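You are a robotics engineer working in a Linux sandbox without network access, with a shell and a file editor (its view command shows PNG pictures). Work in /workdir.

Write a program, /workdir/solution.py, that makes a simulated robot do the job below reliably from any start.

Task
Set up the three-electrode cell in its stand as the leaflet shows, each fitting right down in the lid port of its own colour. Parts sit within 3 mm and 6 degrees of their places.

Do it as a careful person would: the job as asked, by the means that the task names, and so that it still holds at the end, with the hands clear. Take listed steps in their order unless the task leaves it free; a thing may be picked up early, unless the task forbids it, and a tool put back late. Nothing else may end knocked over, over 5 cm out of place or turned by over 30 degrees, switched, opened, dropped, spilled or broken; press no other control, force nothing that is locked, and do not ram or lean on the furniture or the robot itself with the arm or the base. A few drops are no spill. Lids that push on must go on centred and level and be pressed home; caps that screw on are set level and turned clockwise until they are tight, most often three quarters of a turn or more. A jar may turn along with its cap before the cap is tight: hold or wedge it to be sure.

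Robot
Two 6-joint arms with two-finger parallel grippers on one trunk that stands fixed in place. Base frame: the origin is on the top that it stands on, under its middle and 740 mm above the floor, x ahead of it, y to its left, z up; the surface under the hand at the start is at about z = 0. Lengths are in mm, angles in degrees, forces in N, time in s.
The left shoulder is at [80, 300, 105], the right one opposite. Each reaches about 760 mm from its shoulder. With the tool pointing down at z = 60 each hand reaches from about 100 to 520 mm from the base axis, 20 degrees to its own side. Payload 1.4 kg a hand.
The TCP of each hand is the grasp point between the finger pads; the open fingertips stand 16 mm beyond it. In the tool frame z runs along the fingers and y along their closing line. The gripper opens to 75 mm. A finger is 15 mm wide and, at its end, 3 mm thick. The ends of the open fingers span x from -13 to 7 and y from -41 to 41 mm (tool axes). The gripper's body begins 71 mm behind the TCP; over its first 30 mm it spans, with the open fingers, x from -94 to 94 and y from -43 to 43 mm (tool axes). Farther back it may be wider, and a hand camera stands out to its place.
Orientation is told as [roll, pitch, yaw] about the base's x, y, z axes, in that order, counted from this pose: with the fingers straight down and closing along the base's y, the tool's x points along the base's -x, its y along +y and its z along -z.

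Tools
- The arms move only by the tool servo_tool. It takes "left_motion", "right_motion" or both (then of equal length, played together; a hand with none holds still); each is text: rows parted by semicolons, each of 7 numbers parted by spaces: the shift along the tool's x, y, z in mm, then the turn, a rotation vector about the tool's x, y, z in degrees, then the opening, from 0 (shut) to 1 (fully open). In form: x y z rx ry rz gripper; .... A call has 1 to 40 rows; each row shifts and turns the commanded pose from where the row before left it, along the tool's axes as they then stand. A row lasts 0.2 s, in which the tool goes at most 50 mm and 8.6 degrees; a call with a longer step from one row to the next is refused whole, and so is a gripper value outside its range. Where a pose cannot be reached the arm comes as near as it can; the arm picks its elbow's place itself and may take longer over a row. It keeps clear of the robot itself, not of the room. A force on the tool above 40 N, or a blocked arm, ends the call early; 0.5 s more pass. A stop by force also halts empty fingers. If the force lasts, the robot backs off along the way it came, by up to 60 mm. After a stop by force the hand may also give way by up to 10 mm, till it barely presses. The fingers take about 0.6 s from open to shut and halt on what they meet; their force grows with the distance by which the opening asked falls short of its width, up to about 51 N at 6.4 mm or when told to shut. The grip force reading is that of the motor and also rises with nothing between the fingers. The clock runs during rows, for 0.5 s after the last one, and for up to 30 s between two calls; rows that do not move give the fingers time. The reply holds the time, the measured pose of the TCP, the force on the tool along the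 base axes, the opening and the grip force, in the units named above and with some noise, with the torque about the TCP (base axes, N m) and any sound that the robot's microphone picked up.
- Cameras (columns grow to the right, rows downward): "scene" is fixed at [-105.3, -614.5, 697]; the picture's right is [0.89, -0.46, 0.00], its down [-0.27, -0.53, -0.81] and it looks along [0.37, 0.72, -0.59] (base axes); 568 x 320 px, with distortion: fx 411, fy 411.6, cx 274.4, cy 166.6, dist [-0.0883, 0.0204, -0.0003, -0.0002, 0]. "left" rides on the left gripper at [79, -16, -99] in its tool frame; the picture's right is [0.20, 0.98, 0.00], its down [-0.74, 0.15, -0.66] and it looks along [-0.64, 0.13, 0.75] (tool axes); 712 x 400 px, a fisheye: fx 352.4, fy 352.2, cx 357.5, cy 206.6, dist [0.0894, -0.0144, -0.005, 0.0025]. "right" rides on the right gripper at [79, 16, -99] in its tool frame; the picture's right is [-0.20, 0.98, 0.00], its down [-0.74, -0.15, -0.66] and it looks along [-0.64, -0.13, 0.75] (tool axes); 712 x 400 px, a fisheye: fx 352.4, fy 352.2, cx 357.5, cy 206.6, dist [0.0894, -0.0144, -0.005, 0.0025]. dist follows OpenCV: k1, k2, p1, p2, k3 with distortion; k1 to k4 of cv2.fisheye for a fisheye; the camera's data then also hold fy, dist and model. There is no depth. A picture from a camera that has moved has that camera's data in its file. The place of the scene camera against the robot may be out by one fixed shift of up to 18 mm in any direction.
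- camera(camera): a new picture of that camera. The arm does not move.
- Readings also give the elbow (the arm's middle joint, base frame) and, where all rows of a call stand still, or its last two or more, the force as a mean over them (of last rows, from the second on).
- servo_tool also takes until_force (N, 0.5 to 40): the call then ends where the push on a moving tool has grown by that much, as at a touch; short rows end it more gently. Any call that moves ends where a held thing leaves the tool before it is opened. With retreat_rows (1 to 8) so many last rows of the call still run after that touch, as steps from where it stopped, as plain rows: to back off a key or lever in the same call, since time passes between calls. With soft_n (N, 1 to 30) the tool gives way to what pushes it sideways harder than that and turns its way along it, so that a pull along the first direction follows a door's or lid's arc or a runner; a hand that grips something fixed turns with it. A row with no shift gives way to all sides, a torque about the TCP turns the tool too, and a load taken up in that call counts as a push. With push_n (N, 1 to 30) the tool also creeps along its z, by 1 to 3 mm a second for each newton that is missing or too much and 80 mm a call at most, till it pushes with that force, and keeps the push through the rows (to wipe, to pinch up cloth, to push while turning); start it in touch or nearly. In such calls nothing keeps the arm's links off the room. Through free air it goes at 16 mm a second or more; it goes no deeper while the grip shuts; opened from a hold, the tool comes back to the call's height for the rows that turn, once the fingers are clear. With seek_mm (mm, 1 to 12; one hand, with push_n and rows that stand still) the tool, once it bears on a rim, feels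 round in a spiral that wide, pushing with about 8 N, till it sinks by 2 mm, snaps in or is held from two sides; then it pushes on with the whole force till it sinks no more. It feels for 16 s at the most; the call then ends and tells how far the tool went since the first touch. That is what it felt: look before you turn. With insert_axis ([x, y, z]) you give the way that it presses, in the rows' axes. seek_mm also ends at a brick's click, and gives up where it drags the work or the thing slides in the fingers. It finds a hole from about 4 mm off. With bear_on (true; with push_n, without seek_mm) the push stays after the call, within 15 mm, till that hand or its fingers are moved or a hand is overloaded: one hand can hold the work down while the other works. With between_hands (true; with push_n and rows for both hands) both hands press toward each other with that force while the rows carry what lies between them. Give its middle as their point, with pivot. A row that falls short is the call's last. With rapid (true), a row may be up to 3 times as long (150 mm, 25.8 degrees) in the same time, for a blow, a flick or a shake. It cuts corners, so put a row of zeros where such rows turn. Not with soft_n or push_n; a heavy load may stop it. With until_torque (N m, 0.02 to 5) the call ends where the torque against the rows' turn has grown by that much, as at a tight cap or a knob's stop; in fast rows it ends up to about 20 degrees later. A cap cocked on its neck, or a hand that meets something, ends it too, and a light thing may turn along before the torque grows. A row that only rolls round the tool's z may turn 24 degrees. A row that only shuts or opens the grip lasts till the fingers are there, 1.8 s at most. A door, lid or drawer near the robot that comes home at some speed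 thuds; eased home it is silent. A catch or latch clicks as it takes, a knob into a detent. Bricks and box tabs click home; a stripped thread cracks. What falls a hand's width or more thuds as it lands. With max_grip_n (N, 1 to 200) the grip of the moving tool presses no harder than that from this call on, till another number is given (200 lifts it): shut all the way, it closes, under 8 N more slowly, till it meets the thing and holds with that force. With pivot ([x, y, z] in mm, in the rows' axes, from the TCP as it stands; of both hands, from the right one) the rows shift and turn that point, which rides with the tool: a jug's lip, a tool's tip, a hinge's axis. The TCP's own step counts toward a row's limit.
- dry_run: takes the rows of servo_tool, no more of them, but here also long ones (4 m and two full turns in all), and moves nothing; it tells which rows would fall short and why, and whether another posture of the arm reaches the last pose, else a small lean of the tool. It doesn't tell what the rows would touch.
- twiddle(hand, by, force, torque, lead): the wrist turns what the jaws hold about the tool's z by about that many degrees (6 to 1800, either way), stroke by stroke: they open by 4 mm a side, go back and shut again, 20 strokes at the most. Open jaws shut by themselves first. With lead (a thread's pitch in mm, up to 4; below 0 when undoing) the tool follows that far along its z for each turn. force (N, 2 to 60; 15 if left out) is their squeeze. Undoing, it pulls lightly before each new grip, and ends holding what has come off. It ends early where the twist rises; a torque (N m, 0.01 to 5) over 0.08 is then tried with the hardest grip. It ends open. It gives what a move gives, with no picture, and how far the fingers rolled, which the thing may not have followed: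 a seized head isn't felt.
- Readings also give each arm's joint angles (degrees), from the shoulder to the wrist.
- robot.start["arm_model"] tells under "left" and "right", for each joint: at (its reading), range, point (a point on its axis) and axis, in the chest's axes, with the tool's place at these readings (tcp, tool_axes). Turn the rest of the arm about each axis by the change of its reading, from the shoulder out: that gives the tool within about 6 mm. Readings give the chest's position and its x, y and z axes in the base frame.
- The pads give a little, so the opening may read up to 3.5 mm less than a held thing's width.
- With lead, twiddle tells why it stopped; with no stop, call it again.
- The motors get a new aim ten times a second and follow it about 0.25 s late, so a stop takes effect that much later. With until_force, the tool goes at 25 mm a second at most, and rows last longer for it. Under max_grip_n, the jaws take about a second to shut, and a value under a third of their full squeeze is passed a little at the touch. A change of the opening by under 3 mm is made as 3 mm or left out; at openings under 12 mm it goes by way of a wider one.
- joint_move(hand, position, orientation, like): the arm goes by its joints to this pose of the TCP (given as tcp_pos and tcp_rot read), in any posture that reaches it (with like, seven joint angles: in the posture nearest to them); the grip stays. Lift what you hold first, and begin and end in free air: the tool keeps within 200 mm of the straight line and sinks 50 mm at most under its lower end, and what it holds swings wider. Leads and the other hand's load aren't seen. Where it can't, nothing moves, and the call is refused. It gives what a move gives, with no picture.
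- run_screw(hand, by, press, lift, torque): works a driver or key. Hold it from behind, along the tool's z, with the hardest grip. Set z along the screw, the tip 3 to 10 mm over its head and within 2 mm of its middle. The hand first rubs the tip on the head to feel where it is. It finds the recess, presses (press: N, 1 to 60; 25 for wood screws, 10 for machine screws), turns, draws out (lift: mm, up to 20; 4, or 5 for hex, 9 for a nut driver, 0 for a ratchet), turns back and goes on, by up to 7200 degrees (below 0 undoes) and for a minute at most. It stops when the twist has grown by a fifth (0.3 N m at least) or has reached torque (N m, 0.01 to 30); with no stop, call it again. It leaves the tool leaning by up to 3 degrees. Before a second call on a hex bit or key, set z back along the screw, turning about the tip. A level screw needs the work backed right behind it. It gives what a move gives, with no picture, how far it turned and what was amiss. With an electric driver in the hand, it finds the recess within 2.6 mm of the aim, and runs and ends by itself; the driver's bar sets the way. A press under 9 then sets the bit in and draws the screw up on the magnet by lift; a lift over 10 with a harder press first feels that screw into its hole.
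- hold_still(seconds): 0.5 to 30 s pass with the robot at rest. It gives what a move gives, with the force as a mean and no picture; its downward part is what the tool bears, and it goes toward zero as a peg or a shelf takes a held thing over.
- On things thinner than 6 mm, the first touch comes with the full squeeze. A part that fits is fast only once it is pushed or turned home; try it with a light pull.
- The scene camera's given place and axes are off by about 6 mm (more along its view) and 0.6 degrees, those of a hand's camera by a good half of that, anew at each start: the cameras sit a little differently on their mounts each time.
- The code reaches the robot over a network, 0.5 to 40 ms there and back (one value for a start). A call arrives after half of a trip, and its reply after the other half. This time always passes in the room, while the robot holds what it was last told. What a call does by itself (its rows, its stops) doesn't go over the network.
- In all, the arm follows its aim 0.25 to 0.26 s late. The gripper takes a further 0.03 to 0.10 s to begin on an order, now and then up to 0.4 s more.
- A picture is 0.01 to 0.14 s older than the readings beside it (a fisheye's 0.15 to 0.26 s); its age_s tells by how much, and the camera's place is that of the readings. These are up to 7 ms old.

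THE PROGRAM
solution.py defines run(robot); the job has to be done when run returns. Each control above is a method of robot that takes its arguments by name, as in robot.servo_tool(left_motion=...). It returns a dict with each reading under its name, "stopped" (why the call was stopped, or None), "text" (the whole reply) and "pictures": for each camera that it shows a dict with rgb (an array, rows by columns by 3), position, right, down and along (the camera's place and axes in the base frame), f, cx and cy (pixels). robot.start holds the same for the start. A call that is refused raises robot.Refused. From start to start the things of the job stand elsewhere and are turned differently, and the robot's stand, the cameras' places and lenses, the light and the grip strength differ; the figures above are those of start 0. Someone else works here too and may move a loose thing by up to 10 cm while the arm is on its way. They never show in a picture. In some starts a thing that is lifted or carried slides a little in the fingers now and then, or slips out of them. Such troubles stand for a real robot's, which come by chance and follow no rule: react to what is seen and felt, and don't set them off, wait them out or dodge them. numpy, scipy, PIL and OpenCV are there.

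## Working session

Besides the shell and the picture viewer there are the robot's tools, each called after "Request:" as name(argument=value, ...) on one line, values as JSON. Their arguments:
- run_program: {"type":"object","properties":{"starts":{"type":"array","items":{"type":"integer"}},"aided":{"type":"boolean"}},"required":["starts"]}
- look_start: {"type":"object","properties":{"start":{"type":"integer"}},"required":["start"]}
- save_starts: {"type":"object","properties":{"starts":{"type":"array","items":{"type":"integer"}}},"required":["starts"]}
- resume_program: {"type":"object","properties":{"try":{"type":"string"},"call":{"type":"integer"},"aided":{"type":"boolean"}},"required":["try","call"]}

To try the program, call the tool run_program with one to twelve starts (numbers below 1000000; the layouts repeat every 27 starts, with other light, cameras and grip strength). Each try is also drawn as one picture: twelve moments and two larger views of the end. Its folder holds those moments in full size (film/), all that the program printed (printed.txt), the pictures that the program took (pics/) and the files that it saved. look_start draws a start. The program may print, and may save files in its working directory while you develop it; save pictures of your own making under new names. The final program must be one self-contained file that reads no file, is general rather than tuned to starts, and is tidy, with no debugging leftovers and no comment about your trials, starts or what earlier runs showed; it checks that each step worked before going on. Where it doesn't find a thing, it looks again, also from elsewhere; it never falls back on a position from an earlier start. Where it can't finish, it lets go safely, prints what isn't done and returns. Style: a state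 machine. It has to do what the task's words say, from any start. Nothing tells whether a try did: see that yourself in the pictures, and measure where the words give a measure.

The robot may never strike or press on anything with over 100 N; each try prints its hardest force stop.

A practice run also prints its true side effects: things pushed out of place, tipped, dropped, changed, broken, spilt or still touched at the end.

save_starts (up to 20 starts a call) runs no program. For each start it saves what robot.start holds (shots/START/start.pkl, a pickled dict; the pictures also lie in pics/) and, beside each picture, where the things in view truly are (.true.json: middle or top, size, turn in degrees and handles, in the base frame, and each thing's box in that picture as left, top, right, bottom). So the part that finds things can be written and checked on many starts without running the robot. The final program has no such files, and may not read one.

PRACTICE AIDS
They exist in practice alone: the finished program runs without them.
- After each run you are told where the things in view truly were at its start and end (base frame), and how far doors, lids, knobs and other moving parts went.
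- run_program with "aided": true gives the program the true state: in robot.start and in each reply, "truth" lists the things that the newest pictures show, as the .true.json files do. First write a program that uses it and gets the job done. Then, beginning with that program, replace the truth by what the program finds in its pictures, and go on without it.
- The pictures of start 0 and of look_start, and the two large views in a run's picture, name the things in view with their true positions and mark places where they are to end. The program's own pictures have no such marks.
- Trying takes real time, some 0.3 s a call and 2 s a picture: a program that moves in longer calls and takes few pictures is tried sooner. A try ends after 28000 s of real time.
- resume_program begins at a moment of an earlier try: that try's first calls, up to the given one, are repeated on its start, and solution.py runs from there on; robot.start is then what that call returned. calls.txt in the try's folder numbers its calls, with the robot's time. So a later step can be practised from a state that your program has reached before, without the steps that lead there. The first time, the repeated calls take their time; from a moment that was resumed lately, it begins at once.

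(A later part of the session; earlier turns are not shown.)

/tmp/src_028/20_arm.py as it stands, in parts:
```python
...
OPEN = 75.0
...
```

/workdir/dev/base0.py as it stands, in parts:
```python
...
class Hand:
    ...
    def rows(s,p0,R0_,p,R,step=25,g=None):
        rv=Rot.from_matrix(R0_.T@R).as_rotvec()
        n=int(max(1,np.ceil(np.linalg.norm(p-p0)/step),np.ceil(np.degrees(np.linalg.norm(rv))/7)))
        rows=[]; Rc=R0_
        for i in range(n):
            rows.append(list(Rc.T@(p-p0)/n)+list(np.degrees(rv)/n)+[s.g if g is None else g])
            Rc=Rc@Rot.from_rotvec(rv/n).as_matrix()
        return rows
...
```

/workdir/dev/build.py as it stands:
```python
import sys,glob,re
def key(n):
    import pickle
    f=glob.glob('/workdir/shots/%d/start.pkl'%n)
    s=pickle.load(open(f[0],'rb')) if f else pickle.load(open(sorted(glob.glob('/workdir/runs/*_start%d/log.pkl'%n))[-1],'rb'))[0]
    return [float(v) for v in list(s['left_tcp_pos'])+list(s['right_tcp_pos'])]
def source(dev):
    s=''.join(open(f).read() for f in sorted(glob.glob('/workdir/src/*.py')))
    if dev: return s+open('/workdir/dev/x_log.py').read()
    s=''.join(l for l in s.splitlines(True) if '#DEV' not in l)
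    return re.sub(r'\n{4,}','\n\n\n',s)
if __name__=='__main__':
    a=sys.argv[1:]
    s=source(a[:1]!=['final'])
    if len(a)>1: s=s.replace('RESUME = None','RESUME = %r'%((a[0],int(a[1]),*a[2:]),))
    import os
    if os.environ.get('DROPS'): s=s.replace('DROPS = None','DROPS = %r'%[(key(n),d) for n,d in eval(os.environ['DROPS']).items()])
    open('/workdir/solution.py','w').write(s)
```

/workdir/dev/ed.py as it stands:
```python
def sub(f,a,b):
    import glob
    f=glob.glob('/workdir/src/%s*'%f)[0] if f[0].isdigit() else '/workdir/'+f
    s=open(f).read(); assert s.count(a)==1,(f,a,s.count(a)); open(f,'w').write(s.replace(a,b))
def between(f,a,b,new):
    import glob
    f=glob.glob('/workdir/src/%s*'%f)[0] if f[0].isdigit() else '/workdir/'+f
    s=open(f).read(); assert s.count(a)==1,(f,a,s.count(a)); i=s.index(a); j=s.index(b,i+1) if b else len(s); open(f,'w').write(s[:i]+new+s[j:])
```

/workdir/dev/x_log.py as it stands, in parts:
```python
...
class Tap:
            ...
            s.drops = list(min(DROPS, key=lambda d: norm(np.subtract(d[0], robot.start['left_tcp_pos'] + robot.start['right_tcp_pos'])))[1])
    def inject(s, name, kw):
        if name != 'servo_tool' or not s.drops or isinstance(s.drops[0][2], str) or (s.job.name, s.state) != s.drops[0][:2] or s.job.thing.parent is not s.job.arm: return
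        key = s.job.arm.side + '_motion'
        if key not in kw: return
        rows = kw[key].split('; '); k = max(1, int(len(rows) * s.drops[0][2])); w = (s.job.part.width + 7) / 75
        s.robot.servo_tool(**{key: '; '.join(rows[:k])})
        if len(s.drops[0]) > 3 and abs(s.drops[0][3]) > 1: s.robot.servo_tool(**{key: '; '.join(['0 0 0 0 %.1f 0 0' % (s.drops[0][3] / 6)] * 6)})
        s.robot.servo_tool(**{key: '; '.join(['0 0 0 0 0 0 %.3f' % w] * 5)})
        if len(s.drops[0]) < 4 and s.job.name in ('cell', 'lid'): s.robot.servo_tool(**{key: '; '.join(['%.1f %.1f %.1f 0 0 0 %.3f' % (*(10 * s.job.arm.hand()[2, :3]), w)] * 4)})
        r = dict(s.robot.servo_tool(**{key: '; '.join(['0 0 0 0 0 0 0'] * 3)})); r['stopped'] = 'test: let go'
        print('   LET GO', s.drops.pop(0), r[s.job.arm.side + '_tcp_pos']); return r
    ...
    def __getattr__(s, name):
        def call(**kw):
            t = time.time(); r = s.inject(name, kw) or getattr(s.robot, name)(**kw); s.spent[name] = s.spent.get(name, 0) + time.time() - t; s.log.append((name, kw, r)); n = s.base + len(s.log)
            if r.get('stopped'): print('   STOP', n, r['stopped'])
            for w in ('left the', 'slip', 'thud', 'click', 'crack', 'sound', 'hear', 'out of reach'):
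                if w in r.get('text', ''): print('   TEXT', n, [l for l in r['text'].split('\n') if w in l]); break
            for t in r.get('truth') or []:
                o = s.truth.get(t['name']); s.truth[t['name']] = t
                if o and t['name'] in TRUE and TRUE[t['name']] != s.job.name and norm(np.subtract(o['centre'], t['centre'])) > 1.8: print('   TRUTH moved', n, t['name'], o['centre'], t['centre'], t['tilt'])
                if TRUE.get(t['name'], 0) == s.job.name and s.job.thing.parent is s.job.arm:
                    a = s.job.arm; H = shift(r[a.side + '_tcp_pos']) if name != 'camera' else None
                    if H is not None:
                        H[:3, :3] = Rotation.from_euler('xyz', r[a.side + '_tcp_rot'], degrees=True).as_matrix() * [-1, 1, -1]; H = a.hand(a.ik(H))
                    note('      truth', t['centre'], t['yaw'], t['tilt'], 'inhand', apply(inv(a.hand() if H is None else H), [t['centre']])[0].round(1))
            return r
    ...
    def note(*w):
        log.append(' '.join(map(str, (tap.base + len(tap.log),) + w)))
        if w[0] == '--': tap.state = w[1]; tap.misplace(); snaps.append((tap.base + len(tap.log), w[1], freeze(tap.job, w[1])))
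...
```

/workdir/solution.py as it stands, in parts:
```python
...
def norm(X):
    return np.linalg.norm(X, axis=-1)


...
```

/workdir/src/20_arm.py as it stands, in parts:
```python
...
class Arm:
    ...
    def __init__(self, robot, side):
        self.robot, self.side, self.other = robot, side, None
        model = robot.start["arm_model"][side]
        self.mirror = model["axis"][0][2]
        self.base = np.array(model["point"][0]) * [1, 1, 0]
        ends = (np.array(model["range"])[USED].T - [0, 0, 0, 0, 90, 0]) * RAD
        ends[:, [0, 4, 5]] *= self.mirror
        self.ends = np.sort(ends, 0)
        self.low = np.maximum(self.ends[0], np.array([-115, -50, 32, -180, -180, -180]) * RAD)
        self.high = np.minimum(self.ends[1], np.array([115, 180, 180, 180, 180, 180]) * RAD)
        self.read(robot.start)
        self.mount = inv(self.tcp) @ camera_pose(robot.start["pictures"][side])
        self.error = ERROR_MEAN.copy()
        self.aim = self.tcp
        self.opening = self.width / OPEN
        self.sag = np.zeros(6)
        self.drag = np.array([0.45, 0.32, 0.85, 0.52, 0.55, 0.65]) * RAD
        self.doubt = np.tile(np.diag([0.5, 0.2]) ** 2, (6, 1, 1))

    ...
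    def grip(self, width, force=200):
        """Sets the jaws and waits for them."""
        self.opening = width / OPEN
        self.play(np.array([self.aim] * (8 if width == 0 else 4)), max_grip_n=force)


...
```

Request:
run_program(starts=[1,3,6,9,12,20], aided=true)

```text
start 1: the program ran to its end; ended at 686 s after 287 calls; force stops 0; side effects: none; picture: runs/031_start1/film.png
truly, at the start (base frame, mm): cell stand middle [353.0, 225.0, 18.0], turned 118.0 degrees; glass cell middle [501.0, 261.0, 35.0], turned -131.0 degrees; cell lid middle [511.0, 386.0, 10.0], turned 138.0 degrees; gas tube middle [146.0, 14.0, 66.0], turned -152.0 degrees; counter electrode middle [288.0, 88.0, 73.0], turned -152.0 degrees; reference electrode middle [181.0, 32.0, 80.0], turned -152.0 degrees; working electrode middle [252.0, 70.0, 87.0], turned -152.0 degrees; cap middle [283.0, -368.0, 129.0], turned -125.0 degrees; lab bottle middle [283.0, -368.0, 68.0], turned -125.0 degrees; conical flask middle [198.0, -453.0, 73.0], turned -135.0 degrees; leaflet middle [614.0, 62.0, 133.0], turned -149.0 degrees; electrode holder middle [217.0, 51.0, 39.0], turned -152.0 degrees
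truly, at the end (base frame, mm): cell stand middle [353.0, 225.0, 18.0], turned 118.0 degrees; glass cell middle [354.0, 225.0, 50.0], turned -80.0 degrees; cell lid middle [354.0, 226.0, 85.0], turned 119.0 degrees; port stopper middle [369.0, 234.0, 94.0], turned -17.0 degrees; gas tube middle [338.0, 217.0, 83.0], turned -118.0 degrees; counter electrode middle [362.0, 210.0, 90.0], turned -95.0 degrees; reference electrode middle [345.0, 241.0, 97.0], turned -101.0 degrees; working electrode middle [354.0, 226.0, 104.0], turned -155.0 degrees; cap middle [283.0, -368.0, 129.0], turned -125.0 degrees; lab bottle middle [283.0, -368.0, 68.0], turned -125.0 degrees; conical flask middle [198.0, -453.0, 73.0], turned -135.0 degrees; electrode holder middle [217.0, 51.0, 39.0], turned -152.0 degrees
   LET GO ('cell', 'carry', 0.3, 35) [465.5, 244.6, 127.3]
   STOP 24 test: let go
   TRUTH moved 24 cell lid [511.0, 386.0, 10.0] [516.0, 391.0, 10.0] 0
Setback: the left arm stopped short (test: let go).
Setback: the cell is not where it was.
   TRUTH moved 38 cell lid [516.0, 391.0, 10.0] [515.0, 394.0, 10.0] 0
Setback: the cell does not show in the jaws.
Setback: the blue did not go in.
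The cell is set up.
todo [] calls 284 pics 94 real 976 cpu 102 MB 665 {'ser': 717, 'cam': 152}

start 3: the program ran to its end; ended at 713 s after 284 calls; force stops 0; side effects: none; picture: runs/031_start3/film.png
truly, at the start (base frame, mm): cell stand middle [285.0, 345.0, 18.0], turned 163.0 degrees; glass cell middle [410.0, 265.0, 35.0], turned -128.0 degrees; cell lid middle [456.0, 440.0, 10.0], turned -57.0 degrees; reference electrode middle [127.0, 142.0, 80.0], turned -142.0 degrees; working electrode middle [190.0, 191.0, 87.0], turned -142.0 degrees; cap middle [283.0, -368.0, 129.0], turned -125.0 degrees; lab bottle middle [283.0, -368.0, 68.0], turned -125.0 degrees; leaflet middle [563.0, 140.0, 133.0], turned -131.0 degrees; electrode holder middle [159.0, 166.0, 39.0], turned -142.0 degrees; conical flask middle [198.0, -453.0, 73.0], turned -135.0 degrees
truly, at the end (base frame, mm): cell stand middle [285.0, 345.0, 18.0], turned 163.0 degrees; glass cell middle [285.0, 345.0, 50.0], turned -124.0 degrees; cell lid middle [285.0, 345.0, 85.0], turned 164.0 degrees; port stopper middle [289.0, 362.0, 94.0], turned 8.0 degrees; gas tube middle [280.0, 329.0, 83.0], turned -5.0 degrees; reference electrode middle [268.0, 350.0, 97.0], turned -62.0 degrees; working electrode middle [284.0, 346.0, 104.0], turned -108.0 degrees; cap middle [283.0, -368.0, 129.0], turned -125.0 degrees; lab bottle middle [283.0, -368.0, 68.0], turned -125.0 degrees; conical flask middle [198.0, -453.0, 73.0], turned -135.0 degrees; electrode holder middle [159.0, 166.0, 39.0], turned -142.0 degrees; leaflet middle [563.0, 140.0, 133.0], turned -131.0 degrees
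   LET GO ('cell', 'carry', 0.3, -35) [375.4, 297.2, 114.3]
   STOP 30 test: let go
Setback: the left arm stopped short (test: let go).
Setback: the cell is not where it was.
   TRUTH moved 192 cell lid [286.0, 345.0, 85.0] [285.0, 347.0, 85.0] 0
   TRUTH moved 192 port stopper [291.0, 362.0, 94.0] [290.0, 364.0, 94.0] 0
   TRUTH moved 192 gas tube [281.0, 328.0, 83.0] [281.0, 330.0, 83.0] 0
   TRUTH moved 268 cell lid [285.0, 347.0, 85.0] [286.0, 344.0, 85.0] 0
   TRUTH moved 268 port stopper [290.0, 363.0, 94.0] [290.0, 361.0, 94.0] 0
   TRUTH moved 268 gas tube [281.0, 330.0, 83.0] [281.0, 327.0, 83.0] 0
   TRUTH moved 268 counter electrode [302.0, 342.0, 90.0] [303.0, 339.0, 90.0] 0
   TRUTH moved 268 reference electrode [269.0, 351.0, 97.0] [269.0, 349.0, 97.0] 0
   TRUTH moved 272 gas tube [280.0, 327.0, 83.0] [280.0, 329.0, 83.0] 0
The cell is set up.
todo [] calls 281 pics 93 real 993 cpu 108 MB 611 {'ser': 725, 'cam': 154}

start 6: the program ran to its end; ended at 598 s after 242 calls; force stops 0; side effects: none; picture: runs/031_start6/film.png
truly, at the start (base frame, mm): cell stand middle [303.0, -306.0, 18.0], turned 170.0 degrees; glass cell middle [159.0, -112.0, 35.0], turned -131.0 degrees; cell lid middle [333.0, -32.0, 10.0], turned 141.0 degrees; port stopper middle [242.0, -563.0, 77.0], turned -128.0 degrees; gas tube middle [193.0, -626.0, 66.0], turned -128.0 degrees; counter electrode middle [292.0, -500.0, 73.0], turned -128.0 degrees; reference electrode middle [217.0, -594.0, 80.0], turned -128.0 degrees; working electrode middle [267.0, -531.0, 87.0], turned -128.0 degrees; leaflet middle [533.0, -415.0, 133.0], turned -99.0 degrees; box of nitrile gloves middle [660.0, 200.0, 33.0], turned -86.0 degrees; electrode holder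 middle [242.0, -563.0, 39.0], turned -128.0 degrees
truly, at the end (base frame, mm): cell stand middle [303.0, -306.0, 18.0], turned 170.0 degrees; glass cell middle [304.0, -307.0, 50.0], turned -162.0 degrees; cell lid middle [304.0, -307.0, 85.0], turned 169.0 degrees; port stopper middle [307.0, -290.0, 94.0], turned 9.0 degrees; gas tube middle [301.0, -324.0, 83.0], turned -106.0 degrees; counter electrode middle [321.0, -311.0, 90.0], turned -63.0 degrees; reference electrode middle [287.0, -304.0, 97.0], turned -72.0 degrees; working electrode middle [304.0, -307.0, 104.0], turned -96.0 degrees; electrode holder middle [242.0, -563.0, 39.0], turned -128.0 degrees; leaflet middle [533.0, -415.0, 133.0], turned -99.0 degrees
   LET GO ('cell', 'carry', 0.4, 40) [249.5, -178.1, 115.8]
   STOP 18 test: let go
Setback: the right arm stopped short (test: let go).
Setback: the cell is not where it was.
The cell is set up.
todo [] calls 239 pics 85 real 833 cpu 96 MB 698 {'ser': 602, 'cam': 128}

start 9: the program ran to its end; ended at 68 s after 46 calls; force stops 0; side effects: none; picture: runs/031_start9/film.png
truly, at the start (base frame, mm): cell stand middle [236.0, 209.0, 18.0], turned -27.0 degrees; glass cell middle [171.0, 343.0, 35.0], turned 77.0 degrees; cell lid middle [195.0, 533.0, 10.0], turned 35.0 degrees; gas tube middle [227.0, -98.0, 66.0], turned -59.0 degrees; counter electrode middle [144.0, 38.0, 73.0], turned -59.0 degrees; reference electrode middle [206.0, -64.0, 80.0], turned -59.0 degrees; working electrode middle [165.0, 4.0, 87.0], turned -59.0 degrees; leaflet middle [601.0, 108.0, 133.0], turned -110.0 degrees; lab bottle middle [660.0, -260.0, 68.0], turned -80.0 degrees; conical flask middle [660.0, -380.0, 73.0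], turned -90.0 degrees; electrode holder middle [186.0, -30.0, 39.0], turned -59.0 degrees
truly, at the end (base frame, mm): cell stand middle [236.0, 209.0, 18.0], turned -27.0 degrees; glass cell middle [231.0, 377.0, 35.0], turned 57.0 degrees; cell lid middle [195.0, 533.0, 10.0], turned 35.0 degrees; port stopper middle [186.0, -30.0, 77.0], turned -59.0 degrees; counter electrode middle [144.0, 38.0, 73.0], turned -59.0 degrees; reference electrode middle [206.0, -64.0, 80.0], turned -59.0 degrees; working electrode middle [165.0, 4.0, 87.0], turned -59.0 degrees; electrode holder middle [186.0, -30.0, 39.0], turned -59.0 degrees; leaflet middle [601.0, 108.0, 133.0], turned -110.0 degrees; cap middle [660.0, -260.0, 129.0], turned -80.0 degrees
   LET GO ('cell', 'carry', 0.2, -40) [191.6, 332.8, 131.3]
   STOP 18 test: let go
Setback: the left arm stopped short (test: let go).
Setback: the cell is not where it was.
Setback: a move of the left arm was refused (1.0013 is not a number from 0 to 1).
Setback: a move of the left arm was refused (1.0013 is not a number from 0 to 1).
Setback: a move of the left arm was refused (1.0013 is not a number from 0 to 1).
Setback: a move of the left arm was refused (1.0013 is not a number from 0 to 1).
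Setback: a move of the left arm was refused (1.0013 is not a number from 0 to 1).
Setback: a move of the left arm was refused (1.0013 is not a number from 0 to 1).
Setback: a move of the left arm was refused (1.0013 is not a number from 0 to 1).
Setback: a move of the left arm was refused (1.0013 is not a number from 0 to 1).
Setback: a move of the left arm was refused (1.0013 is not a number from 0 to 1).
Setback: a move of the left arm was refused (1.0013 is not a number from 0 to 1).
Setback: a move of the left arm was refused (1.0013 is not a number from 0 to 1).
Setback: a move of the left arm was refused (1.0013 is not a number from 0 to 1).
Setback: a move of the left arm was refused (1.0013 is not a number from 0 to 1).
Setback: a move of the left arm was refused (1.0013 is not a number from 0 to 1).
Setback: a move of the left arm was refused (1.0013 is not a number from 0 to 1).
Setback: a move of the left arm was refused (1.0013 is not a number from 0 to 1).
Setback: a move of the left arm was refused (1.0013 is not a number from 0 to 1).
Not done: cell, lid, black, yellow, red, blue, green.
todo ['cell', 'lid', 'black', 'yellow', 'red', 'blue', 'green'] calls 23 pics 7 real 71 cpu 12 MB 386 {'ser': 44, 'cam': 12}

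start 12: the program ran to its end; ended at 632 s after 276 calls; force stops 0; side effects: none; picture: runs/031_start12/film.png
truly, at the start (base frame, mm): cell stand middle [284.0, -316.0, 18.0], turned 19.0 degrees; glass cell middle [280.0, -172.0, 35.0], turned 152.0 degrees; cell lid middle [178.0, -59.0, 10.0], turned -80.0 degrees; port stopper middle [292.0, -552.0, 77.0], turned -73.0 degrees; gas tube middle [315.0, -628.0, 66.0], turned -73.0 degrees; counter electrode middle [269.0, -475.0, 73.0], turned -73.0 degrees; reference electrode middle [304.0, -590.0, 80.0], turned -73.0 degrees; working electrode middle [281.0, -514.0, 87.0], turned -76.0 degrees; electrode holder middle [292.0, -552.0, 39.0], turned -73.0 degrees; box of nitrile gloves middle [660.0, 200.0, 33.0], turned -86.0 degrees
truly, at the end (base frame, mm): cell stand middle [284.0, -316.0, 18.0], turned 19.0 degrees; glass cell middle [284.0, -317.0, 50.0], turned 141.0 degrees; cell lid middle [283.0, -317.0, 85.0], turned 19.0 degrees; port stopper middle [289.0, -333.0, 94.0], turned 0.0 degrees; gas tube middle [278.0, -300.0, 83.0], turned 7.0 degrees; counter electrode middle [267.0, -323.0, 90.0], turned -58.0 degrees; reference electrode middle [300.0, -312.0, 97.0], turned -25.0 degrees; working electrode middle [284.0, -317.0, 104.0], turned -16.0 degrees; electrode holder middle [292.0, -552.0, 39.0], turned -73.0 degrees; leaflet middle [592.0, -392.0, 133.0], turned -100.0 degrees
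   LET GO ('cell', 'carry', 0.3, 40) [282.8, -226.7, 103.3]
   STOP 18 test: let go
Setback: the right arm stopped short (test: let go).
Setback: the cell is not where it was.
   TRUTH moved 91 glass cell [284.0, -315.0, 50.0] [284.0, -317.0, 50.0] 0
   TRUTH moved 263 cell lid [285.0, -317.0, 85.0] [283.0, -317.0, 85.0] 0
   TRUTH moved 263 port stopper [291.0, -333.0, 94.0] [289.0, -333.0, 94.0] 0
   TRUTH moved 263 counter electrode [269.0, -323.0, 90.0] [267.0, -323.0, 90.0] 0
   TRUTH moved 263 reference electrode [302.0, -312.0, 97.0] [300.0, -312.0, 97.0] 0
The cell is set up.
todo [] calls 273 pics 92 real 914 cpu 91 MB 679 {'ser': 677, 'cam': 139}

start 20: the program ran to its end; ended at 595 s after 243 calls; force stops 0; side effects: none; picture: runs/031_start20/film.png
truly, at the start (base frame, mm): cell stand middle [256.0, 186.0, 18.0], turned -44.0 degrees; glass cell middle [346.0, 370.0, 35.0], turned -42.0 degrees; cell lid middle [201.0, 390.0, 10.0], turned 143.0 degrees; port stopper middle [276.0, -178.0, 77.0], turned -54.0 degrees; gas tube middle [323.0, -243.0, 66.0], turned -54.0 degrees; counter electrode middle [230.0, -113.0, 73.0], turned -54.0 degrees; reference electrode middle [300.0, -211.0, 80.0], turned -54.0 degrees; working electrode middle [253.0, -146.0, 87.0], turned -54.0 degrees; leaflet middle [565.0, 210.0, 133.0], turned -94.0 degrees; electrode holder middle [276.0, -178.0, 39.0], turned -54.0 degrees; cap middle [660.0, -360.0, 129.0], turned -80.0 degrees; lab bottle middle [660.0, -360.0, 68.0], turned -80.0 degrees; conical flask middle [660.0, -480.0, 73.0], turned -90.0 degrees; box of nitrile gloves middle [660.0, 600.0, 33.0], turned -86.0 degrees
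truly, at the end (base frame, mm): cell stand middle [256.0, 186.0, 18.0], turned -44.0 degrees; glass cell middle [256.0, 187.0, 50.0], turned -81.0 degrees; cell lid middle [256.0, 187.0, 85.0], turned -43.0 degrees; port stopper middle [245.0, 174.0, 94.0], turned -101.0 degrees; gas tube middle [268.0, 200.0, 83.0], turned -27.0 degrees; counter electrode middle [244.0, 198.0, 90.0], turned -7.0 degrees; reference electrode middle [270.0, 175.0, 97.0], turned -8.0 degrees; working electrode middle [257.0, 186.0, 104.0], turned -27.0 degrees; electrode holder middle [276.0, -178.0, 39.0], turned -54.0 degrees; leaflet middle [565.0, 210.0, 133.0], turned -94.0 degrees; cap middle [660.0, -360.0, 129.0], turned -80.0 degrees; lab bottle middle [660.0, -360.0, 68.0], turned -80.0 degrees
   LET GO ('cell', 'carry', 0.3, -40) [326.4, 302.9, 110.4]
   STOP 20 test: let go
Setback: the left arm stopped short (test: let go).
Setback: the cell is not where it was.
The cell is set up.
todo [] calls 240 pics 85 real 833 cpu 100 MB 694 {'ser': 596, 'cam': 132}
```

```bash
cd /workdir/dev; python3 - <<'E'
from ed import *
sub('20','''        self.opening = width / OPEN
        self.play''','''        self.opening = min(width / OPEN, 1)
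        self.play''')
sub('20','''        self.opening = self.width / OPEN
''','''        self.opening = min(self.width / OPEN, 1)
''')
E
grep -n "opening" ../src/*.py | grep -v "openings\|part.open" | cut -c1-150; cl(){ sed 's/np.float64//g; s/np.int64//g; s/array//g' | cut -c1-190; }; awk '/LET GO/{p=1} /-- choose lid/{p=0} p' ../runs/031_start1/notes.txt | grep -v "stroke\|grip miss" | cl | head -90
```

```text
../src/20_arm.py:56:        self.opening = min(self.width / OPEN, 1)
../src/20_arm.py:185:            rows = "; ".join(" ".join("%.4f" % v for v in (*step, self.opening)) for step in steps)
../src/20_arm.py:279:        self.opening = min(width / OPEN, 1)
../src/70_plan.py:17:    grips, opening = ([(10, 1, 11)], 22) if name == "black" else ([(top - 9, -1, 10), (top - 7, 4, 13)], 19)
../src/70_plan.py:19:    return Part("lid", (*PORTS[name], LID_TOP), SHAFT[name], grips, side_grips, 12, (26, opening), 40, 20)
../src/70_plan.py:80:    def rate(self, arm, name, hands, in_hand, under, opening):
../src/70_plan.py:92:            empty = self.room(arm, self.body(arm, opening, []), [], thing, [under])
../src/80_job.py:274:            arm.opening = 0
23    LET GO ('cell', 'carry', 0.3, 35) [465.5, 244.6, 127.3]
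24    STOP 24 test: let go
24       truth [469.0, 358.0, 28.0] 43.0 90 inhand [ 11.1 113.4 101.5]
24    TRUTH moved 24 cell lid [511.0, 386.0, 10.0] [516.0, 391.0, 10.0] 0
24 Setback: the left arm stopped short (test: let go).
24 -- recover cell
24 -- retrieve cell
28    look l sta+ lid+ red+ rac+ cel-
28 Setback: the cell is not where it was.
28 -- recover cell
30 -- choose cell
32       found [((0.91), (0.91), (59), ([494., 317.,  28.]), ([-0.7,  0.7,  0. ]))]
32    look l sta+ cel+
32 left tilt 66 rise 62
32 -- approach cell
34       found [((0.88), (0.89), (73), ([485., 332.,  28.]), ([-0.6,  0.8,  0. ]))]
34    look l sta+ lid+ cel+
36       found []
36    look l sta+ lid+ cel+
36 -- grasp cell
38    TRUTH moved 38 cell lid [516.0, 391.0, 10.0] [515.0, 394.0, 10.0] 0
38 width 56.8 20.8
38 -- lift cell
39       truth [469.0, 357.0, 80.0] 42.0 89 inhand [7.3 1.3 5.4]
39 -- carry cell
40       truth [349.0, 227.0, 108.0] -81.0 1 inhand [12.2  0.5  5.1]
41       truth [349.0, 227.0, 108.0] -81.0 1 inhand [13.1  0.5  4.9]
41       fit cell 0.31 n45 su16 [ 4.4 -2.   3.7 -1.  -4.2 -0. ]
41       fit cell 0.32 n45 su10 [ 4.  -1.9 -5.   0.3 -0.2  0.3]
41       fit cell 0.35 n100 su20 [ 5.6 -1.6 12.5 -0.1 -0.2 -0.1]
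41       fit cell 0.29 n57 su6 [-0.8 -0.  -4.8  1.9  5.7  0.1]
41    look l lid+ cel-
42       truth [349.0, 227.0, 108.0] -81.0 1 inhand [12.8  2.6  4.7]
43       truth [349.0, 227.0, 108.0] -81.0 1 inhand [12.8  2.6  4.7]
44       truth [349.0, 227.0, 108.0] -81.0 1 inhand [12.5  2.8  4.8]
44       fit cell 0.23 n36 su21 [ 4.3 -1.3 -6.6  0.1  0.2  0.1]
44    look r sta+
44 Setback: the cell does not show in the jaws.
44 -- recover cell
45       truth [348.0, 227.0, 120.0] -81.0 0 inhand [12.6  1.4  5.9]
45 -- carry cell
46       truth [352.0, 227.0, 107.0] -80.0 1 inhand [12.3  1.6  5.6]
47       truth [352.0, 227.0, 107.0] -80.0 1 inhand [12.3  1.4  5.6]
47       fit cell 0.27 n45 su12 [ 5.8 -1.9  4.1 -1.5 -5.3  0. ]
47       fit cell 0.23 n45 su8 [-11.5   3.6  -1.3   2.1   5.2   0. ]
47       fit cell 0.36 n100 su20 [ 5.6 -0.6 13.1  0.2 -2.  -0.5]
47       fit cell 0.43 n57 su10 [-3.9 -0.1 -2.5  0.7  9.1 -0.3]
47    look l lid+ cel-
48       truth [352.0, 227.0, 107.0] -80.0 1 inhand [12.6  1.3  5.8]
49       truth [352.0, 227.0, 107.0] -80.0 1 inhand [12.2  1.5  5.8]
49       fit cell 0.47 n182 su4 [ 1.4  1.3 -1.4  0.2 -0.2  0. ]
49    look r sta+ cel+
49 -- align cell
50       truth [351.0, 227.0, 75.0] -80.0 2 inhand [12.2  1.1  4.7]
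51       truth [351.0, 227.0, 75.0] -80.0 2 inhand [12.3  0.8  4.8]
51       fit cell 0.55 n209 su11 [ 0.1  2.5 -0.4  0.6 -0.5  0.1]
51    look r sta+ cel+
52       truth [351.0, 227.0, 75.0] -80.0 2 inhand [12.  -0.8  5. ]
52       fit cell 0.68 n45 su14 [ 0.4  0.8 -1.   0.5 -0.1  0. ]
52    look l sta+ lid- cel+
52 offset [-3.7  -0.44 24.8 ] [0.17 0.18 0.13] lean 0.8
53       truth [350.0, 220.0, 91.0] -80.0 1 inhand [11.6 -1.1  5.9]
54       truth [354.0, 225.0, 73.0] -80.0 1 inhand [11.5 -0.4  6.6]
55       truth [354.0, 225.0, 73.0] -80.0 1 inhand [11.6 -0.4  6.6]
55       fit cell 0.62 n205 su1 [-0.1  0.4 -0.3  0.1 -0.1  0. ]
55    look r sta+ cel+
55 offset [-0.27 -0.05 23.17] lean 0.4
55 -- enter cell
56       truth [354.0, 225.0, 92.0] -80.0 1 inhand [11.4 -1.2  5.7]
57       truth [353.0, 224.0, 63.0] -80.0 1 inhand [11.2 -2.2  6.7]
57 entered [-1.03 -0.23 13.03] [ 0.7 -1.6 -1.3]
58       truth [353.0, 224.0, 63.0] -80.0 1 inhand [11.3 -2.1  6.7]
58       fit cell 0.63 n180 su2 [-0.5 -0.6 -0.4 -0.  -0.3 -0.1]
58    look r sta+ cel+
58 seen [-0.68 -1.   12.66] lean 0.5
58 -- lower cell
59       truth [353.0, 224.0, 50.0] -80.0 1 inhand [11.5 -1.   6.2]
59 down [-0.3  -1.   -0.17] [ 1.4 -0.8  0.1]
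60       truth [353.0, 224.0, 50.0] -80.0 1 inhand [11.7 -0.9  6.2]
60       fit cell 0.56 n142 su0 [ 0.2  0.2 -0.   0.   0.1  0.5]
60    look r sta+ cel+
60 seen [-0.33 -0.7  -0.02] lean 0.3 lid -147.0 [-69. 223.]
60 -- release cell
61       truth [353.0, 225.0, 50.0] -80.0 0 inhand [14.  -0.6  5.4]
62 -- check cell
63    look l lid+ cel+
64    look r sta+ cel+
64 sits cell [ 0.72 -0.29  1.15] lean 0.5 lid -146.6 [-69.5 223. ]
64 -- choose cell
64 label -15.795713118263409
```

```bash
cd /workdir/dev; python3 - <<'E'
from ed import *
sub('dev/x_log.py','''    def inject(s, name, kw):
''','''    def inject(s, name, kw):
        if name == 'servo_tool' and s.drops and s.drops[0][0] == '*':
            s.rng = s.__dict__.get('rng') or np.random.default_rng(s.drops[0][1])
            key = [k for k in kw if k.endswith('_motion')][0]; rows = kw[key].split('; ')
            if len(rows) > 5 and s.rng.random() < s.drops[0][2]:
                r = dict(s.robot.servo_tool(**{**kw, key: '; '.join(rows[:s.rng.integers(1, len(rows))])})); r['stopped'] = 'test %s %s' % (s.job.name, s.state); return r
            return
''')
sub('dev/x_log.py',"if r.get('stopped'): print('   STOP', n, r['stopped'])","if r.get('stopped'): note('   STOP', n, r['stopped'])")
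sub('dev/x_log.py',"> 1.8: print('   TRUTH moved'","> 1.8: (print if norm(np.subtract(o['centre'], t['centre'])) > 4 else note)('   TRUTH moved'")
E
cd ..; DROPS="{2:[('*',1,0.07)],5:[('*',2,0.07)],8:[('*',3,0.07)],11:[('*',4,0.07)],9:[('cell','carry',0.2,-40),('lid','carry',0.4,30)],17:[('black','carry',0.5),('blue','carry',0.6)],23:[('lid','carry',0.3,-30),('yellow','carry',0.6)],25:[('red','carry',0.7),('green','carry',0.5)]}" python3 dev/build.py && grep -c "min(width / OPEN" solution.py && python3 -c "import solution"
```

```text
1
```

Request:
run_program(starts=[2,5,8,11,9,17,23,25], aided=true)

```text
start 2: the program ran to its end; ended at 882 s after 395 calls; force stops 0; side effects: none; picture: runs/032_start2/film.png
truly, at the start (base frame, mm): cell stand middle [230.0, 159.0, 18.0], turned 130.0 degrees; glass cell middle [234.0, 329.0, 35.0], turned -68.0 degrees; cell lid middle [366.0, 405.0, 10.0], turned -14.0 degrees; port stopper middle [143.0, -88.0, 77.0], turned -71.0 degrees; gas tube middle [169.0, -164.0, 66.0], turned -71.0 degrees; counter electrode middle [117.0, -13.0, 73.0], turned -71.0 degrees; reference electrode middle [156.0, -126.0, 80.0], turned -71.0 degrees; working electrode middle [130.0, -51.0, 87.0], turned -71.0 degrees; cap middle [610.0, -310.0, 129.0], turned -80.0 degrees; lab bottle middle [610.0, -310.0, 68.0], turned -80.0 degrees; leaflet middle [560.0, 115.0, 133.0], turned -96.0 degrees; conical flask middle [610.0, -430.0, 73.0], turned -90.0 degrees; electrode holder middle [143.0, -88.0, 39.0], turned -71.0 degrees; box of nitrile gloves middle [610.0, 650.0, 33.0], turned -86.0 degrees
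truly, at the end (base frame, mm): cell stand middle [230.0, 159.0, 18.0], turned 130.0 degrees; glass cell middle [230.0, 159.0, 50.0], turned -23.0 degrees; cell lid middle [230.0, 160.0, 85.0], turned 128.0 degrees; port stopper middle [244.0, 171.0, 94.0], turned -44.0 degrees; gas tube middle [170.0, -165.0, 66.0], turned -132.0 degrees; counter electrode middle [117.0, -13.0, 73.0], turned -71.0 degrees; reference electrode middle [157.0, -125.0, 80.0], turned -70.0 degrees; working electrode middle [130.0, -51.0, 87.0], turned -71.0 degrees; electrode holder middle [143.0, -89.0, 39.0], turned -71.0 degrees; cap middle [610.0, -310.0, 129.0], turned -80.0 degrees; conical flask middle [610.0, -430.0, 73.0], turned -90.0 degrees; lab bottle middle [610.0, -310.0, 68.0], turned -80.0 degrees; leaflet middle [560.0, 115.0, 133.0], turned -96.0 degrees
Setback: the cell is not where it was.
Setback: the left arm stopped short (test cell approach).
   TEXT 30 ['right hand out of reach, approached as far as the arm can: row 7 (row 7: the arm would meet the other arm; short by 4.0 mm and 1.0 degrees)']
Setback: the right arm stopped short (out of reach).
Setback: the left arm stopped short (test cell enter).
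Setback: the left arm stopped short (test lid align).
Setback: the left arm stopped short (test lid align).
Setback: the left arm stopped short (test lid align).
Setback: something is in the way of the jaws.
Setback: the yellow did not go in.
Setback: the right arm stopped short (test yellow align).
Setback: the right arm stopped short (test yellow align).
Setback: the right arm stopped short (test yellow enter).
Setback: the right arm stopped short (test yellow grasp).
Setback: the right arm stopped short (test yellow grasp).
Setback: something is in the way of the jaws.
Setback: the right arm stopped short (test yellow grasp).
Setback: something is in the way of the jaws.
Setback: the right arm stopped short (test yellow grasp).
Setback: the left arm stopped short (test yellow grasp).
Not done: yellow, red, blue, green.
todo ['yellow', 'red', 'blue', 'green'] calls 395 pics 109 real 1159 cpu 109 MB 681 {'ser': 850, 'cam': 172}

start 5: the program ran to its end; ended at 887 s after 394 calls; force stops 0; side effects: none; picture: runs/032_start5/film.png
truly, at the start (base frame, mm): cell stand middle [263.0, -325.0, 18.0], turned 22.0 degrees; glass cell middle [367.0, -134.0, 35.0], turned 5.0 degrees; port stopper middle [244.0, -572.0, 77.0], turned -111.0 degrees; gas tube middle [216.0, -647.0, 66.0], turned -111.0 degrees; counter electrode middle [272.0, -497.0, 73.0], turned -111.0 degrees; reference electrode middle [230.0, -609.0, 80.0], turned -111.0 degrees; working electrode middle [258.0, -534.0, 87.0], turned -111.0 degrees; leaflet middle [573.0, -243.0, 133.0], turned -79.0 degrees; box of nitrile gloves middle [660.0, 200.0, 33.0], turned -86.0 degrees; electrode holder middle [244.0, -572.0, 39.0], turned -111.0 degrees
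truly, at the end (base frame, mm): cell stand middle [263.0, -325.0, 18.0], turned 22.0 degrees; glass cell middle [264.0, -324.0, 50.0], turned -35.0 degrees; cell lid middle [264.0, -324.0, 85.0], turned 22.0 degrees; port stopper middle [244.0, -573.0, 77.0], turned -103.0 degrees; gas tube middle [216.0, -647.0, 66.0], turned -111.0 degrees; counter electrode middle [272.0, -497.0, 73.0], turned -111.0 degrees; reference electrode middle [230.0, -609.0, 80.0], turned -111.0 degrees; working electrode middle [258.0, -534.0, 87.0], turned -111.0 degrees; electrode holder middle [244.0, -572.0, 39.0], turned -111.0 degrees; leaflet middle [573.0, -243.0, 133.0], turned -79.0 degrees
Setback: the right arm stopped short (test cell approach).
Setback: the right arm stopped short (test lid align).
Setback: the right arm stopped short (test black grasp).
Setback: the right arm stopped short (test black align).
Setback: the right arm stopped short (test black align).
Setback: the right arm stopped short (test black recover).
Setback: the right arm stopped short (test black align).
Setback: the right arm stopped short (test black align).
Setback: the right arm stopped short (test black enter).
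Setback: the right arm stopped short (test black align).
Setback: the right arm stopped short (test black align).
Setback: the right arm stopped short (test black align).
Setback: the right arm stopped short (test black align).
Setback: the right arm stopped short (test black align).
Setback: the right arm stopped short (test black carry).
Setback: the right arm stopped short (test black align).
Setback: the black did not go in.
Setback: the right arm stopped short (test black align).
Setback: the right arm stopped short (test black lower).
Setback: the right arm stopped short (test black align).
Not done: black, yellow, red, blue, green.
todo ['black', 'yellow', 'red', 'blue', 'green'] calls 394 pics 125 real 1315 cpu 141 MB 648 {'ser': 945, 'cam': 194}

start 8: the program ran to its end; ended at 1821 s after 667 calls; force stops 0; side effects: none; picture: runs/032_start8/film.png
truly, at the start (base frame, mm): cell stand middle [253.0, -212.0, 18.0], turned 144.0 degrees; glass cell middle [413.0, -270.0, 35.0], turned -48.0 degrees; cell lid middle [170.0, -62.0, 10.0], turned -178.0 degrees; port stopper middle [181.0, -468.0, 77.0], turned -91.0 degrees; gas tube middle [180.0, -548.0, 66.0], turned -91.0 degrees; counter electrode middle [182.0, -388.0, 73.0], turned -91.0 degrees; reference electrode middle [181.0, -508.0, 80.0], turned -91.0 degrees; working electrode middle [182.0, -428.0, 87.0], turned -91.0 degrees; leaflet middle [587.0, -379.0, 133.0], turned -93.0 degrees; box of nitrile gloves middle [660.0, 200.0, 33.0], turned -86.0 degrees; electrode holder middle [181.0, -468.0, 39.0], turned -91.0 degrees
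truly, at the end (base frame, mm): cell stand middle [253.0, -212.0, 18.0], turned 144.0 degrees; glass cell middle [253.0, -211.0, 50.0], turned -41.0 degrees; cell lid middle [253.0, -211.0, 85.0], turned 147.0 degrees; port stopper middle [262.0, -195.0, 94.0], turned 30.0 degrees; gas tube middle [243.0, -225.0, 83.0], turned 18.0 degrees; counter electrode middle [268.0, -220.0, 90.0], turned -17.0 degrees; reference electrode middle [238.0, -201.0, 97.0], turned -7.0 degrees; working electrode middle [318.0, -612.0, 5.0], turned 35.0 degrees
Setback: the left arm stopped short (test lid approach).
Setback: the right arm stopped short (test lid carry).
   TRUTH moved 104 cell lid [253.0, -213.0, 85.0] [253.0, -213.0, 92.0] 3
   TRUTH moved 105 cell lid [253.0, -213.0, 92.0] [254.0, -213.0, 85.0] 0
Setback: the right arm stopped short (test yellow align).
Setback: the right arm stopped short (test yellow lower).
Setback: the yellow did not go in.
Setback: the right arm stopped short (test yellow align).
Setback: the right arm stopped short (test blue align).
Setback: the right arm stopped short (test blue align).
Setback: the right arm stopped short (test green grasp).
Setback: the right arm stopped short (test green align).
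Setback: the green did not go in.
Setback: the right arm stopped short (test green align).
Setback: the green did not go in.
Setback: the right arm stopped short (test green align).
Setback: the right arm stopped short (test green align).
Setback: the right arm stopped short (test green align).
Setback: the right arm stopped short (test green align).
Setback: the right arm stopped short (test green align).
Setback: the right arm stopped short (test green align).
Setback: the right arm stopped short (test green align).
Setback: the right arm stopped short (test green align).
Setback: the right arm stopped short (test green enter).
Setback: the right arm stopped short (test green align).
Setback: the green did not go in.
Setback: the right arm stopped short (test green align).
Setback: the right arm stopped short (test green recover).
Setback: the right arm stopped short (test green align).
Setback: the right arm stopped short (test green recover).
   TEXT 663 ['heard: thud']
   TEXT 665 ['right hand out of reach, approached as far as the arm can: row 19 (row 19: the arm is stretched; short by 8.0 mm and 2.0 degrees)']
   TEXT 666 ['right hand out of reach, approached as far as the arm can: row 12 (row 12: the arm is stretched; short by 12.0 mm and 2.0 degrees)']
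   TEXT 667 ['right hand out of reach, approached as far as the arm can: row 9 (row 9: the arm is stretched; short by 8.0 mm and 2.0 degrees)']
Not done: green.
todo ['green'] calls 667 pics 197 real 2566 cpu 164 MB 728 {'ser': 2065, 'cam': 313}

start 11: the program ran to its end; ended at 628 s after 277 calls; force stops 0; side effects: none; picture: runs/032_start11/film.png
truly, at the start (base frame, mm): cell stand middle [371.0, -222.0, 18.0], turned 97.0 degrees; glass cell middle [224.0, -214.0, 35.0], turned -133.0 degrees; cell lid middle [197.0, -14.0, 10.0], turned -136.0 degrees; port stopper middle [264.0, -506.0, 77.0], turned -100.0 degrees; gas tube middle [250.0, -585.0, 66.0], turned -95.0 degrees; counter electrode middle [278.0, -427.0, 73.0], turned -99.0 degrees; reference electrode middle [256.0, -545.0, 80.0], turned -100.0 degrees; working electrode middle [270.0, -466.0, 87.0], turned -100.0 degrees; electrode holder middle [263.0, -506.0, 39.0], turned -100.0 degrees; box of nitrile gloves middle [660.0, 200.0, 33.0], turned -86.0 degrees
truly, at the end (base frame, mm): cell stand middle [371.0, -222.0, 18.0], turned 97.0 degrees; glass cell middle [371.0, -223.0, 50.0], turned -126.0 degrees; cell lid middle [371.0, -223.0, 85.0], turned 96.0 degrees; port stopper middle [389.0, -221.0, 94.0], turned 21.0 degrees; gas tube middle [354.0, -225.0, 83.0], turned 23.0 degrees; counter electrode middle [373.0, -241.0, 90.0], turned -63.0 degrees; reference electrode middle [370.0, -206.0, 97.0], turned -38.0 degrees; working electrode middle [372.0, -223.0, 104.0], turned -31.0 degrees; electrode holder middle [263.0, -506.0, 39.0], turned -100.0 degrees; leaflet middle [613.0, -222.0, 133.0], turned -98.0 degrees
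Setback: the right arm stopped short (test yellow approach).
Setback: the right arm stopped short (test red align).
Setback: the right arm stopped short (test blue align).
Setback: the right arm stopped short (test green grasp).
Setback: the right arm stopped short (test green align).
The cell is set up.
todo [] calls 277 pics 94 real 936 cpu 94 MB 639 {'ser': 651, 'cam': 158}

start 9: the program ran to its end; ended at 502 s after 182 calls; force stops 0; side effects: none; picture: runs/032_start9/film.png
truly, at the start (base frame, mm): cell stand middle [236.0, 209.0, 18.0], turned -27.0 degrees; glass cell middle [171.0, 343.0, 35.0], turned 77.0 degrees; cell lid middle [195.0, 533.0, 10.0], turned 35.0 degrees; gas tube middle [227.0, -98.0, 66.0], turned -59.0 degrees; counter electrode middle [144.0, 38.0, 73.0], turned -59.0 degrees; reference electrode middle [206.0, -64.0, 80.0], turned -59.0 degrees; working electrode middle [165.0, 4.0, 87.0], turned -59.0 degrees; leaflet middle [601.0, 108.0, 133.0], turned -110.0 degrees; lab bottle middle [660.0, -260.0, 68.0], turned -80.0 degrees; conical flask middle [660.0, -380.0, 73.0], turned -90.0 degrees; electrode holder middle [186.0, -30.0, 39.0], turned -59.0 degrees
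truly, at the end (base frame, mm): cell stand middle [236.0, 209.0, 18.0], turned -27.0 degrees; glass cell middle [236.0, 209.0, 50.0], turned -20.0 degrees; cell lid middle [216.0, 380.0, 10.0], turned -149.0 degrees; gas tube middle [227.0, -98.0, 66.0], turned -59.0 degrees; counter electrode middle [144.0, 38.0, 73.0], turned -59.0 degrees; reference electrode middle [206.0, -64.0, 80.0], turned -59.0 degrees; working electrode middle [165.0, 4.0, 87.0], turned -59.0 degrees; electrode holder middle [186.0, -30.0, 39.0], turned -59.0 degrees; cap middle [660.0, -260.0, 129.0], turned -80.0 degrees
   LET GO ('cell', 'carry', 0.2, -40) [191.7, 332.7, 133.0]
Setback: the left arm stopped short (test: let go).
Setback: the cell is not where it was.
   LET GO ('lid', 'carry', 0.4, 30) [277.0, 401.0, 110.1]
Setback: the left arm stopped short (test: let go).
Setback: the lid is not where it was.
Setback: the lid is not to be found.
Setback: the lid is not to be found.
Setback: the lid is not to be found.
Not done: lid, black, yellow, red, blue, green.
todo ['lid', 'black', 'yellow', 'red', 'blue', 'green'] calls 176 pics 68 real 654 cpu 102 MB 692 {'ser': 403, 'cam': 117}

start 17: the program ran to its end; ended at 567 s after 190 calls; force stops 0; side effects: none; picture: runs/032_start17/film.png
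truly, at the start (base frame, mm): cell stand middle [225.0, -234.0, 18.0], turned -57.0 degrees; glass cell middle [202.0, -50.0, 35.0], turned -111.0 degrees; cell lid middle [313.0, -67.0, 10.0], turned -12.0 degrees; gas tube middle [291.0, -539.0, 66.0], turned -90.0 degrees; counter electrode middle [292.0, -379.0, 73.0], turned -90.0 degrees; reference electrode middle [291.0, -499.0, 80.0], turned -90.0 degrees; working electrode middle [292.0, -419.0, 87.0], turned -90.0 degrees; electrode holder middle [291.0, -459.0, 39.0], turned -90.0 degrees; box of nitrile gloves middle [610.0, 250.0, 33.0], turned -86.0 degrees; leaflet middle [467.0, -371.0, 133.0], turned -92.0 degrees
truly, at the end (base frame, mm): cell stand middle [225.0, -234.0, 18.0], turned -57.0 degrees; glass cell middle [226.0, -234.0, 50.0], turned -178.0 degrees; cell lid middle [225.0, -234.0, 85.0], turned -56.0 degrees; port stopper middle [289.0, -403.0, 14.0], turned 27.0 degrees; gas tube middle [291.0, -539.0, 66.0], turned -90.0 degrees; counter electrode middle [292.0, -379.0, 73.0], turned -90.0 degrees; reference electrode middle [291.0, -499.0, 80.0], turned -90.0 degrees; working electrode middle [292.0, -419.0, 87.0], turned -90.0 degrees; electrode holder middle [291.0, -459.0, 39.0], turned -90.0 degrees; leaflet middle [467.0, -371.0, 133.0], turned -92.0 degrees; box of nitrile gloves middle [610.0, 250.0, 33.0], turned -86.0 degrees
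   LET GO ('black', 'carry', 0.5) [259.4, -341.0, 180.1]
Setback: the right arm stopped short (test: let go).
Setback: the black is not where it was.
Setback: the black is not to be found.
Setback: the black is not to be found.
Setback: the black is not to be found.
Not done: black, yellow, red, blue, green.
todo ['black', 'yellow', 'red', 'blue', 'green'] calls 188 pics 76 real 776 cpu 147 MB 596 {'ser': 456, 'cam': 129}

start 23: the program ran to its end; ended at 474 s after 162 calls; force stops 0; side effects: none; picture: runs/032_start23/film.png
truly, at the start (base frame, mm): cell stand middle [250.0, -259.0, 18.0], turned -103.0 degrees; glass cell middle [356.0, -127.0, 35.0], turned 70.0 degrees; cell lid middle [290.0, -25.0, 10.0], turned 177.0 degrees; reference electrode middle [149.0, -529.0, 80.0], turned -86.0 degrees; working electrode middle [144.0, -450.0, 87.0], turned -86.0 degrees; leaflet middle [516.0, -312.0, 133.0], turned -90.0 degrees; box of nitrile gloves middle [610.0, 250.0, 33.0], turned -86.0 degrees; electrode holder middle [146.0, -490.0, 39.0], turned -86.0 degrees
truly, at the end (base frame, mm): cell stand middle [250.0, -259.0, 18.0], turned -103.0 degrees; glass cell middle [250.0, -259.0, 50.0], turned 73.0 degrees; cell lid middle [250.0, -259.0, 85.0], turned -102.0 degrees; port stopper middle [233.0, -255.0, 94.0], turned 24.0 degrees; gas tube middle [211.0, -381.0, 5.0], turned -130.0 degrees; counter electrode middle [141.0, -410.0, 73.0], turned -86.0 degrees; reference electrode middle [149.0, -529.0, 80.0], turned -86.0 degrees; working electrode middle [144.0, -450.0, 87.0], turned -86.0 degrees; electrode holder middle [146.0, -490.0, 39.0], turned -86.0 degrees; leaflet middle [516.0, -312.0, 133.0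], turned -90.0 degrees; box of nitrile gloves middle [610.0, 250.0, 33.0], turned -86.0 degrees
   LET GO ('lid', 'carry', 0.3, -30) [281.5, -94.7, 108.4]
Setback: the right arm stopped short (test: let go).
Setback: the lid is not where it was.
   LET GO ('yellow', 'carry', 0.6) [278.3, -354.1, 210.8]
Setback: the right arm stopped short (test: let go).
Setback: the yellow is not where it was.
Setback: no hand can carry the yellow to its place.
Setback: no hand can carry the yellow to its place.
Setback: no hand can carry the yellow to its place.
Not done: yellow, red, blue, green.
todo ['yellow', 'red', 'blue', 'green'] calls 157 pics 54 real 732 cpu 183 MB 591 {'ser': 407, 'cam': 91}

start 25: the program ran to its end; ended at 624 s after 254 calls; force stops 0; side effects: none; picture: runs/032_start25/film.png
truly, at the start (base frame, mm): cell stand middle [259.0, -272.0, 18.0], turned -8.0 degrees; glass cell middle [315.0, -137.0, 35.0], turned -44.0 degrees; cell lid middle [53.0, -116.0, 10.0], turned -51.0 degrees; counter electrode middle [241.0, -419.0, 73.0], turned -122.0 degrees; reference electrode middle [178.0, -521.0, 80.0], turned -122.0 degrees; working electrode middle [220.0, -453.0, 87.0], turned -122.0 degrees; leaflet middle [540.0, -270.0, 133.0], turned -78.0 degrees; box of nitrile gloves middle [610.0, 250.0, 33.0], turned -86.0 degrees; electrode holder middle [199.0, -487.0, 39.0], turned -122.0 degrees
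truly, at the end (base frame, mm): cell stand middle [259.0, -272.0, 18.0], turned -8.0 degrees; glass cell middle [260.0, -272.0, 50.0], turned -97.0 degrees; cell lid middle [260.0, -273.0, 85.0], turned -8.0 degrees; port stopper middle [257.0, -290.0, 94.0], turned 11.0 degrees; gas tube middle [262.0, -255.0, 83.0], turned 20.0 degrees; counter electrode middle [243.0, -270.0, 90.0], turned -83.0 degrees; reference electrode middle [277.0, -275.0, 97.0], turned -53.0 degrees; working electrode middle [260.0, -273.0, 104.0], turned -115.0 degrees; electrode holder middle [199.0, -487.0, 39.0], turned -122.0 degrees; leaflet middle [540.0, -270.0, 133.0], turned -78.0 degrees; box of nitrile gloves middle [610.0, 250.0, 33.0], turned -86.0 degrees
   TEXT 19 ['stopped in row 13 (right hand): the held thing left the tool; the commanded pose is now the measured one']
Setback: the right arm stopped short (stopped in row 13 (right hand): the held thing left the tool; the commanded pose is now the measured one).
Setback: the cell is not where it was.
   LET GO ('red', 'carry', 0.7) [237.1, -271.1, 245.8]
Setback: the right arm stopped short (test: let go).
   LET GO ('green', 'carry', 0.5) [258.5, -327.9, 285.2]
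Setback: the right arm stopped short (test: let go).
Setback: the green is not where it was.
The cell is set up.
todo [] calls 250 pics 88 real 913 cpu 114 MB 704 {'ser': 620, 'cam': 148}
```

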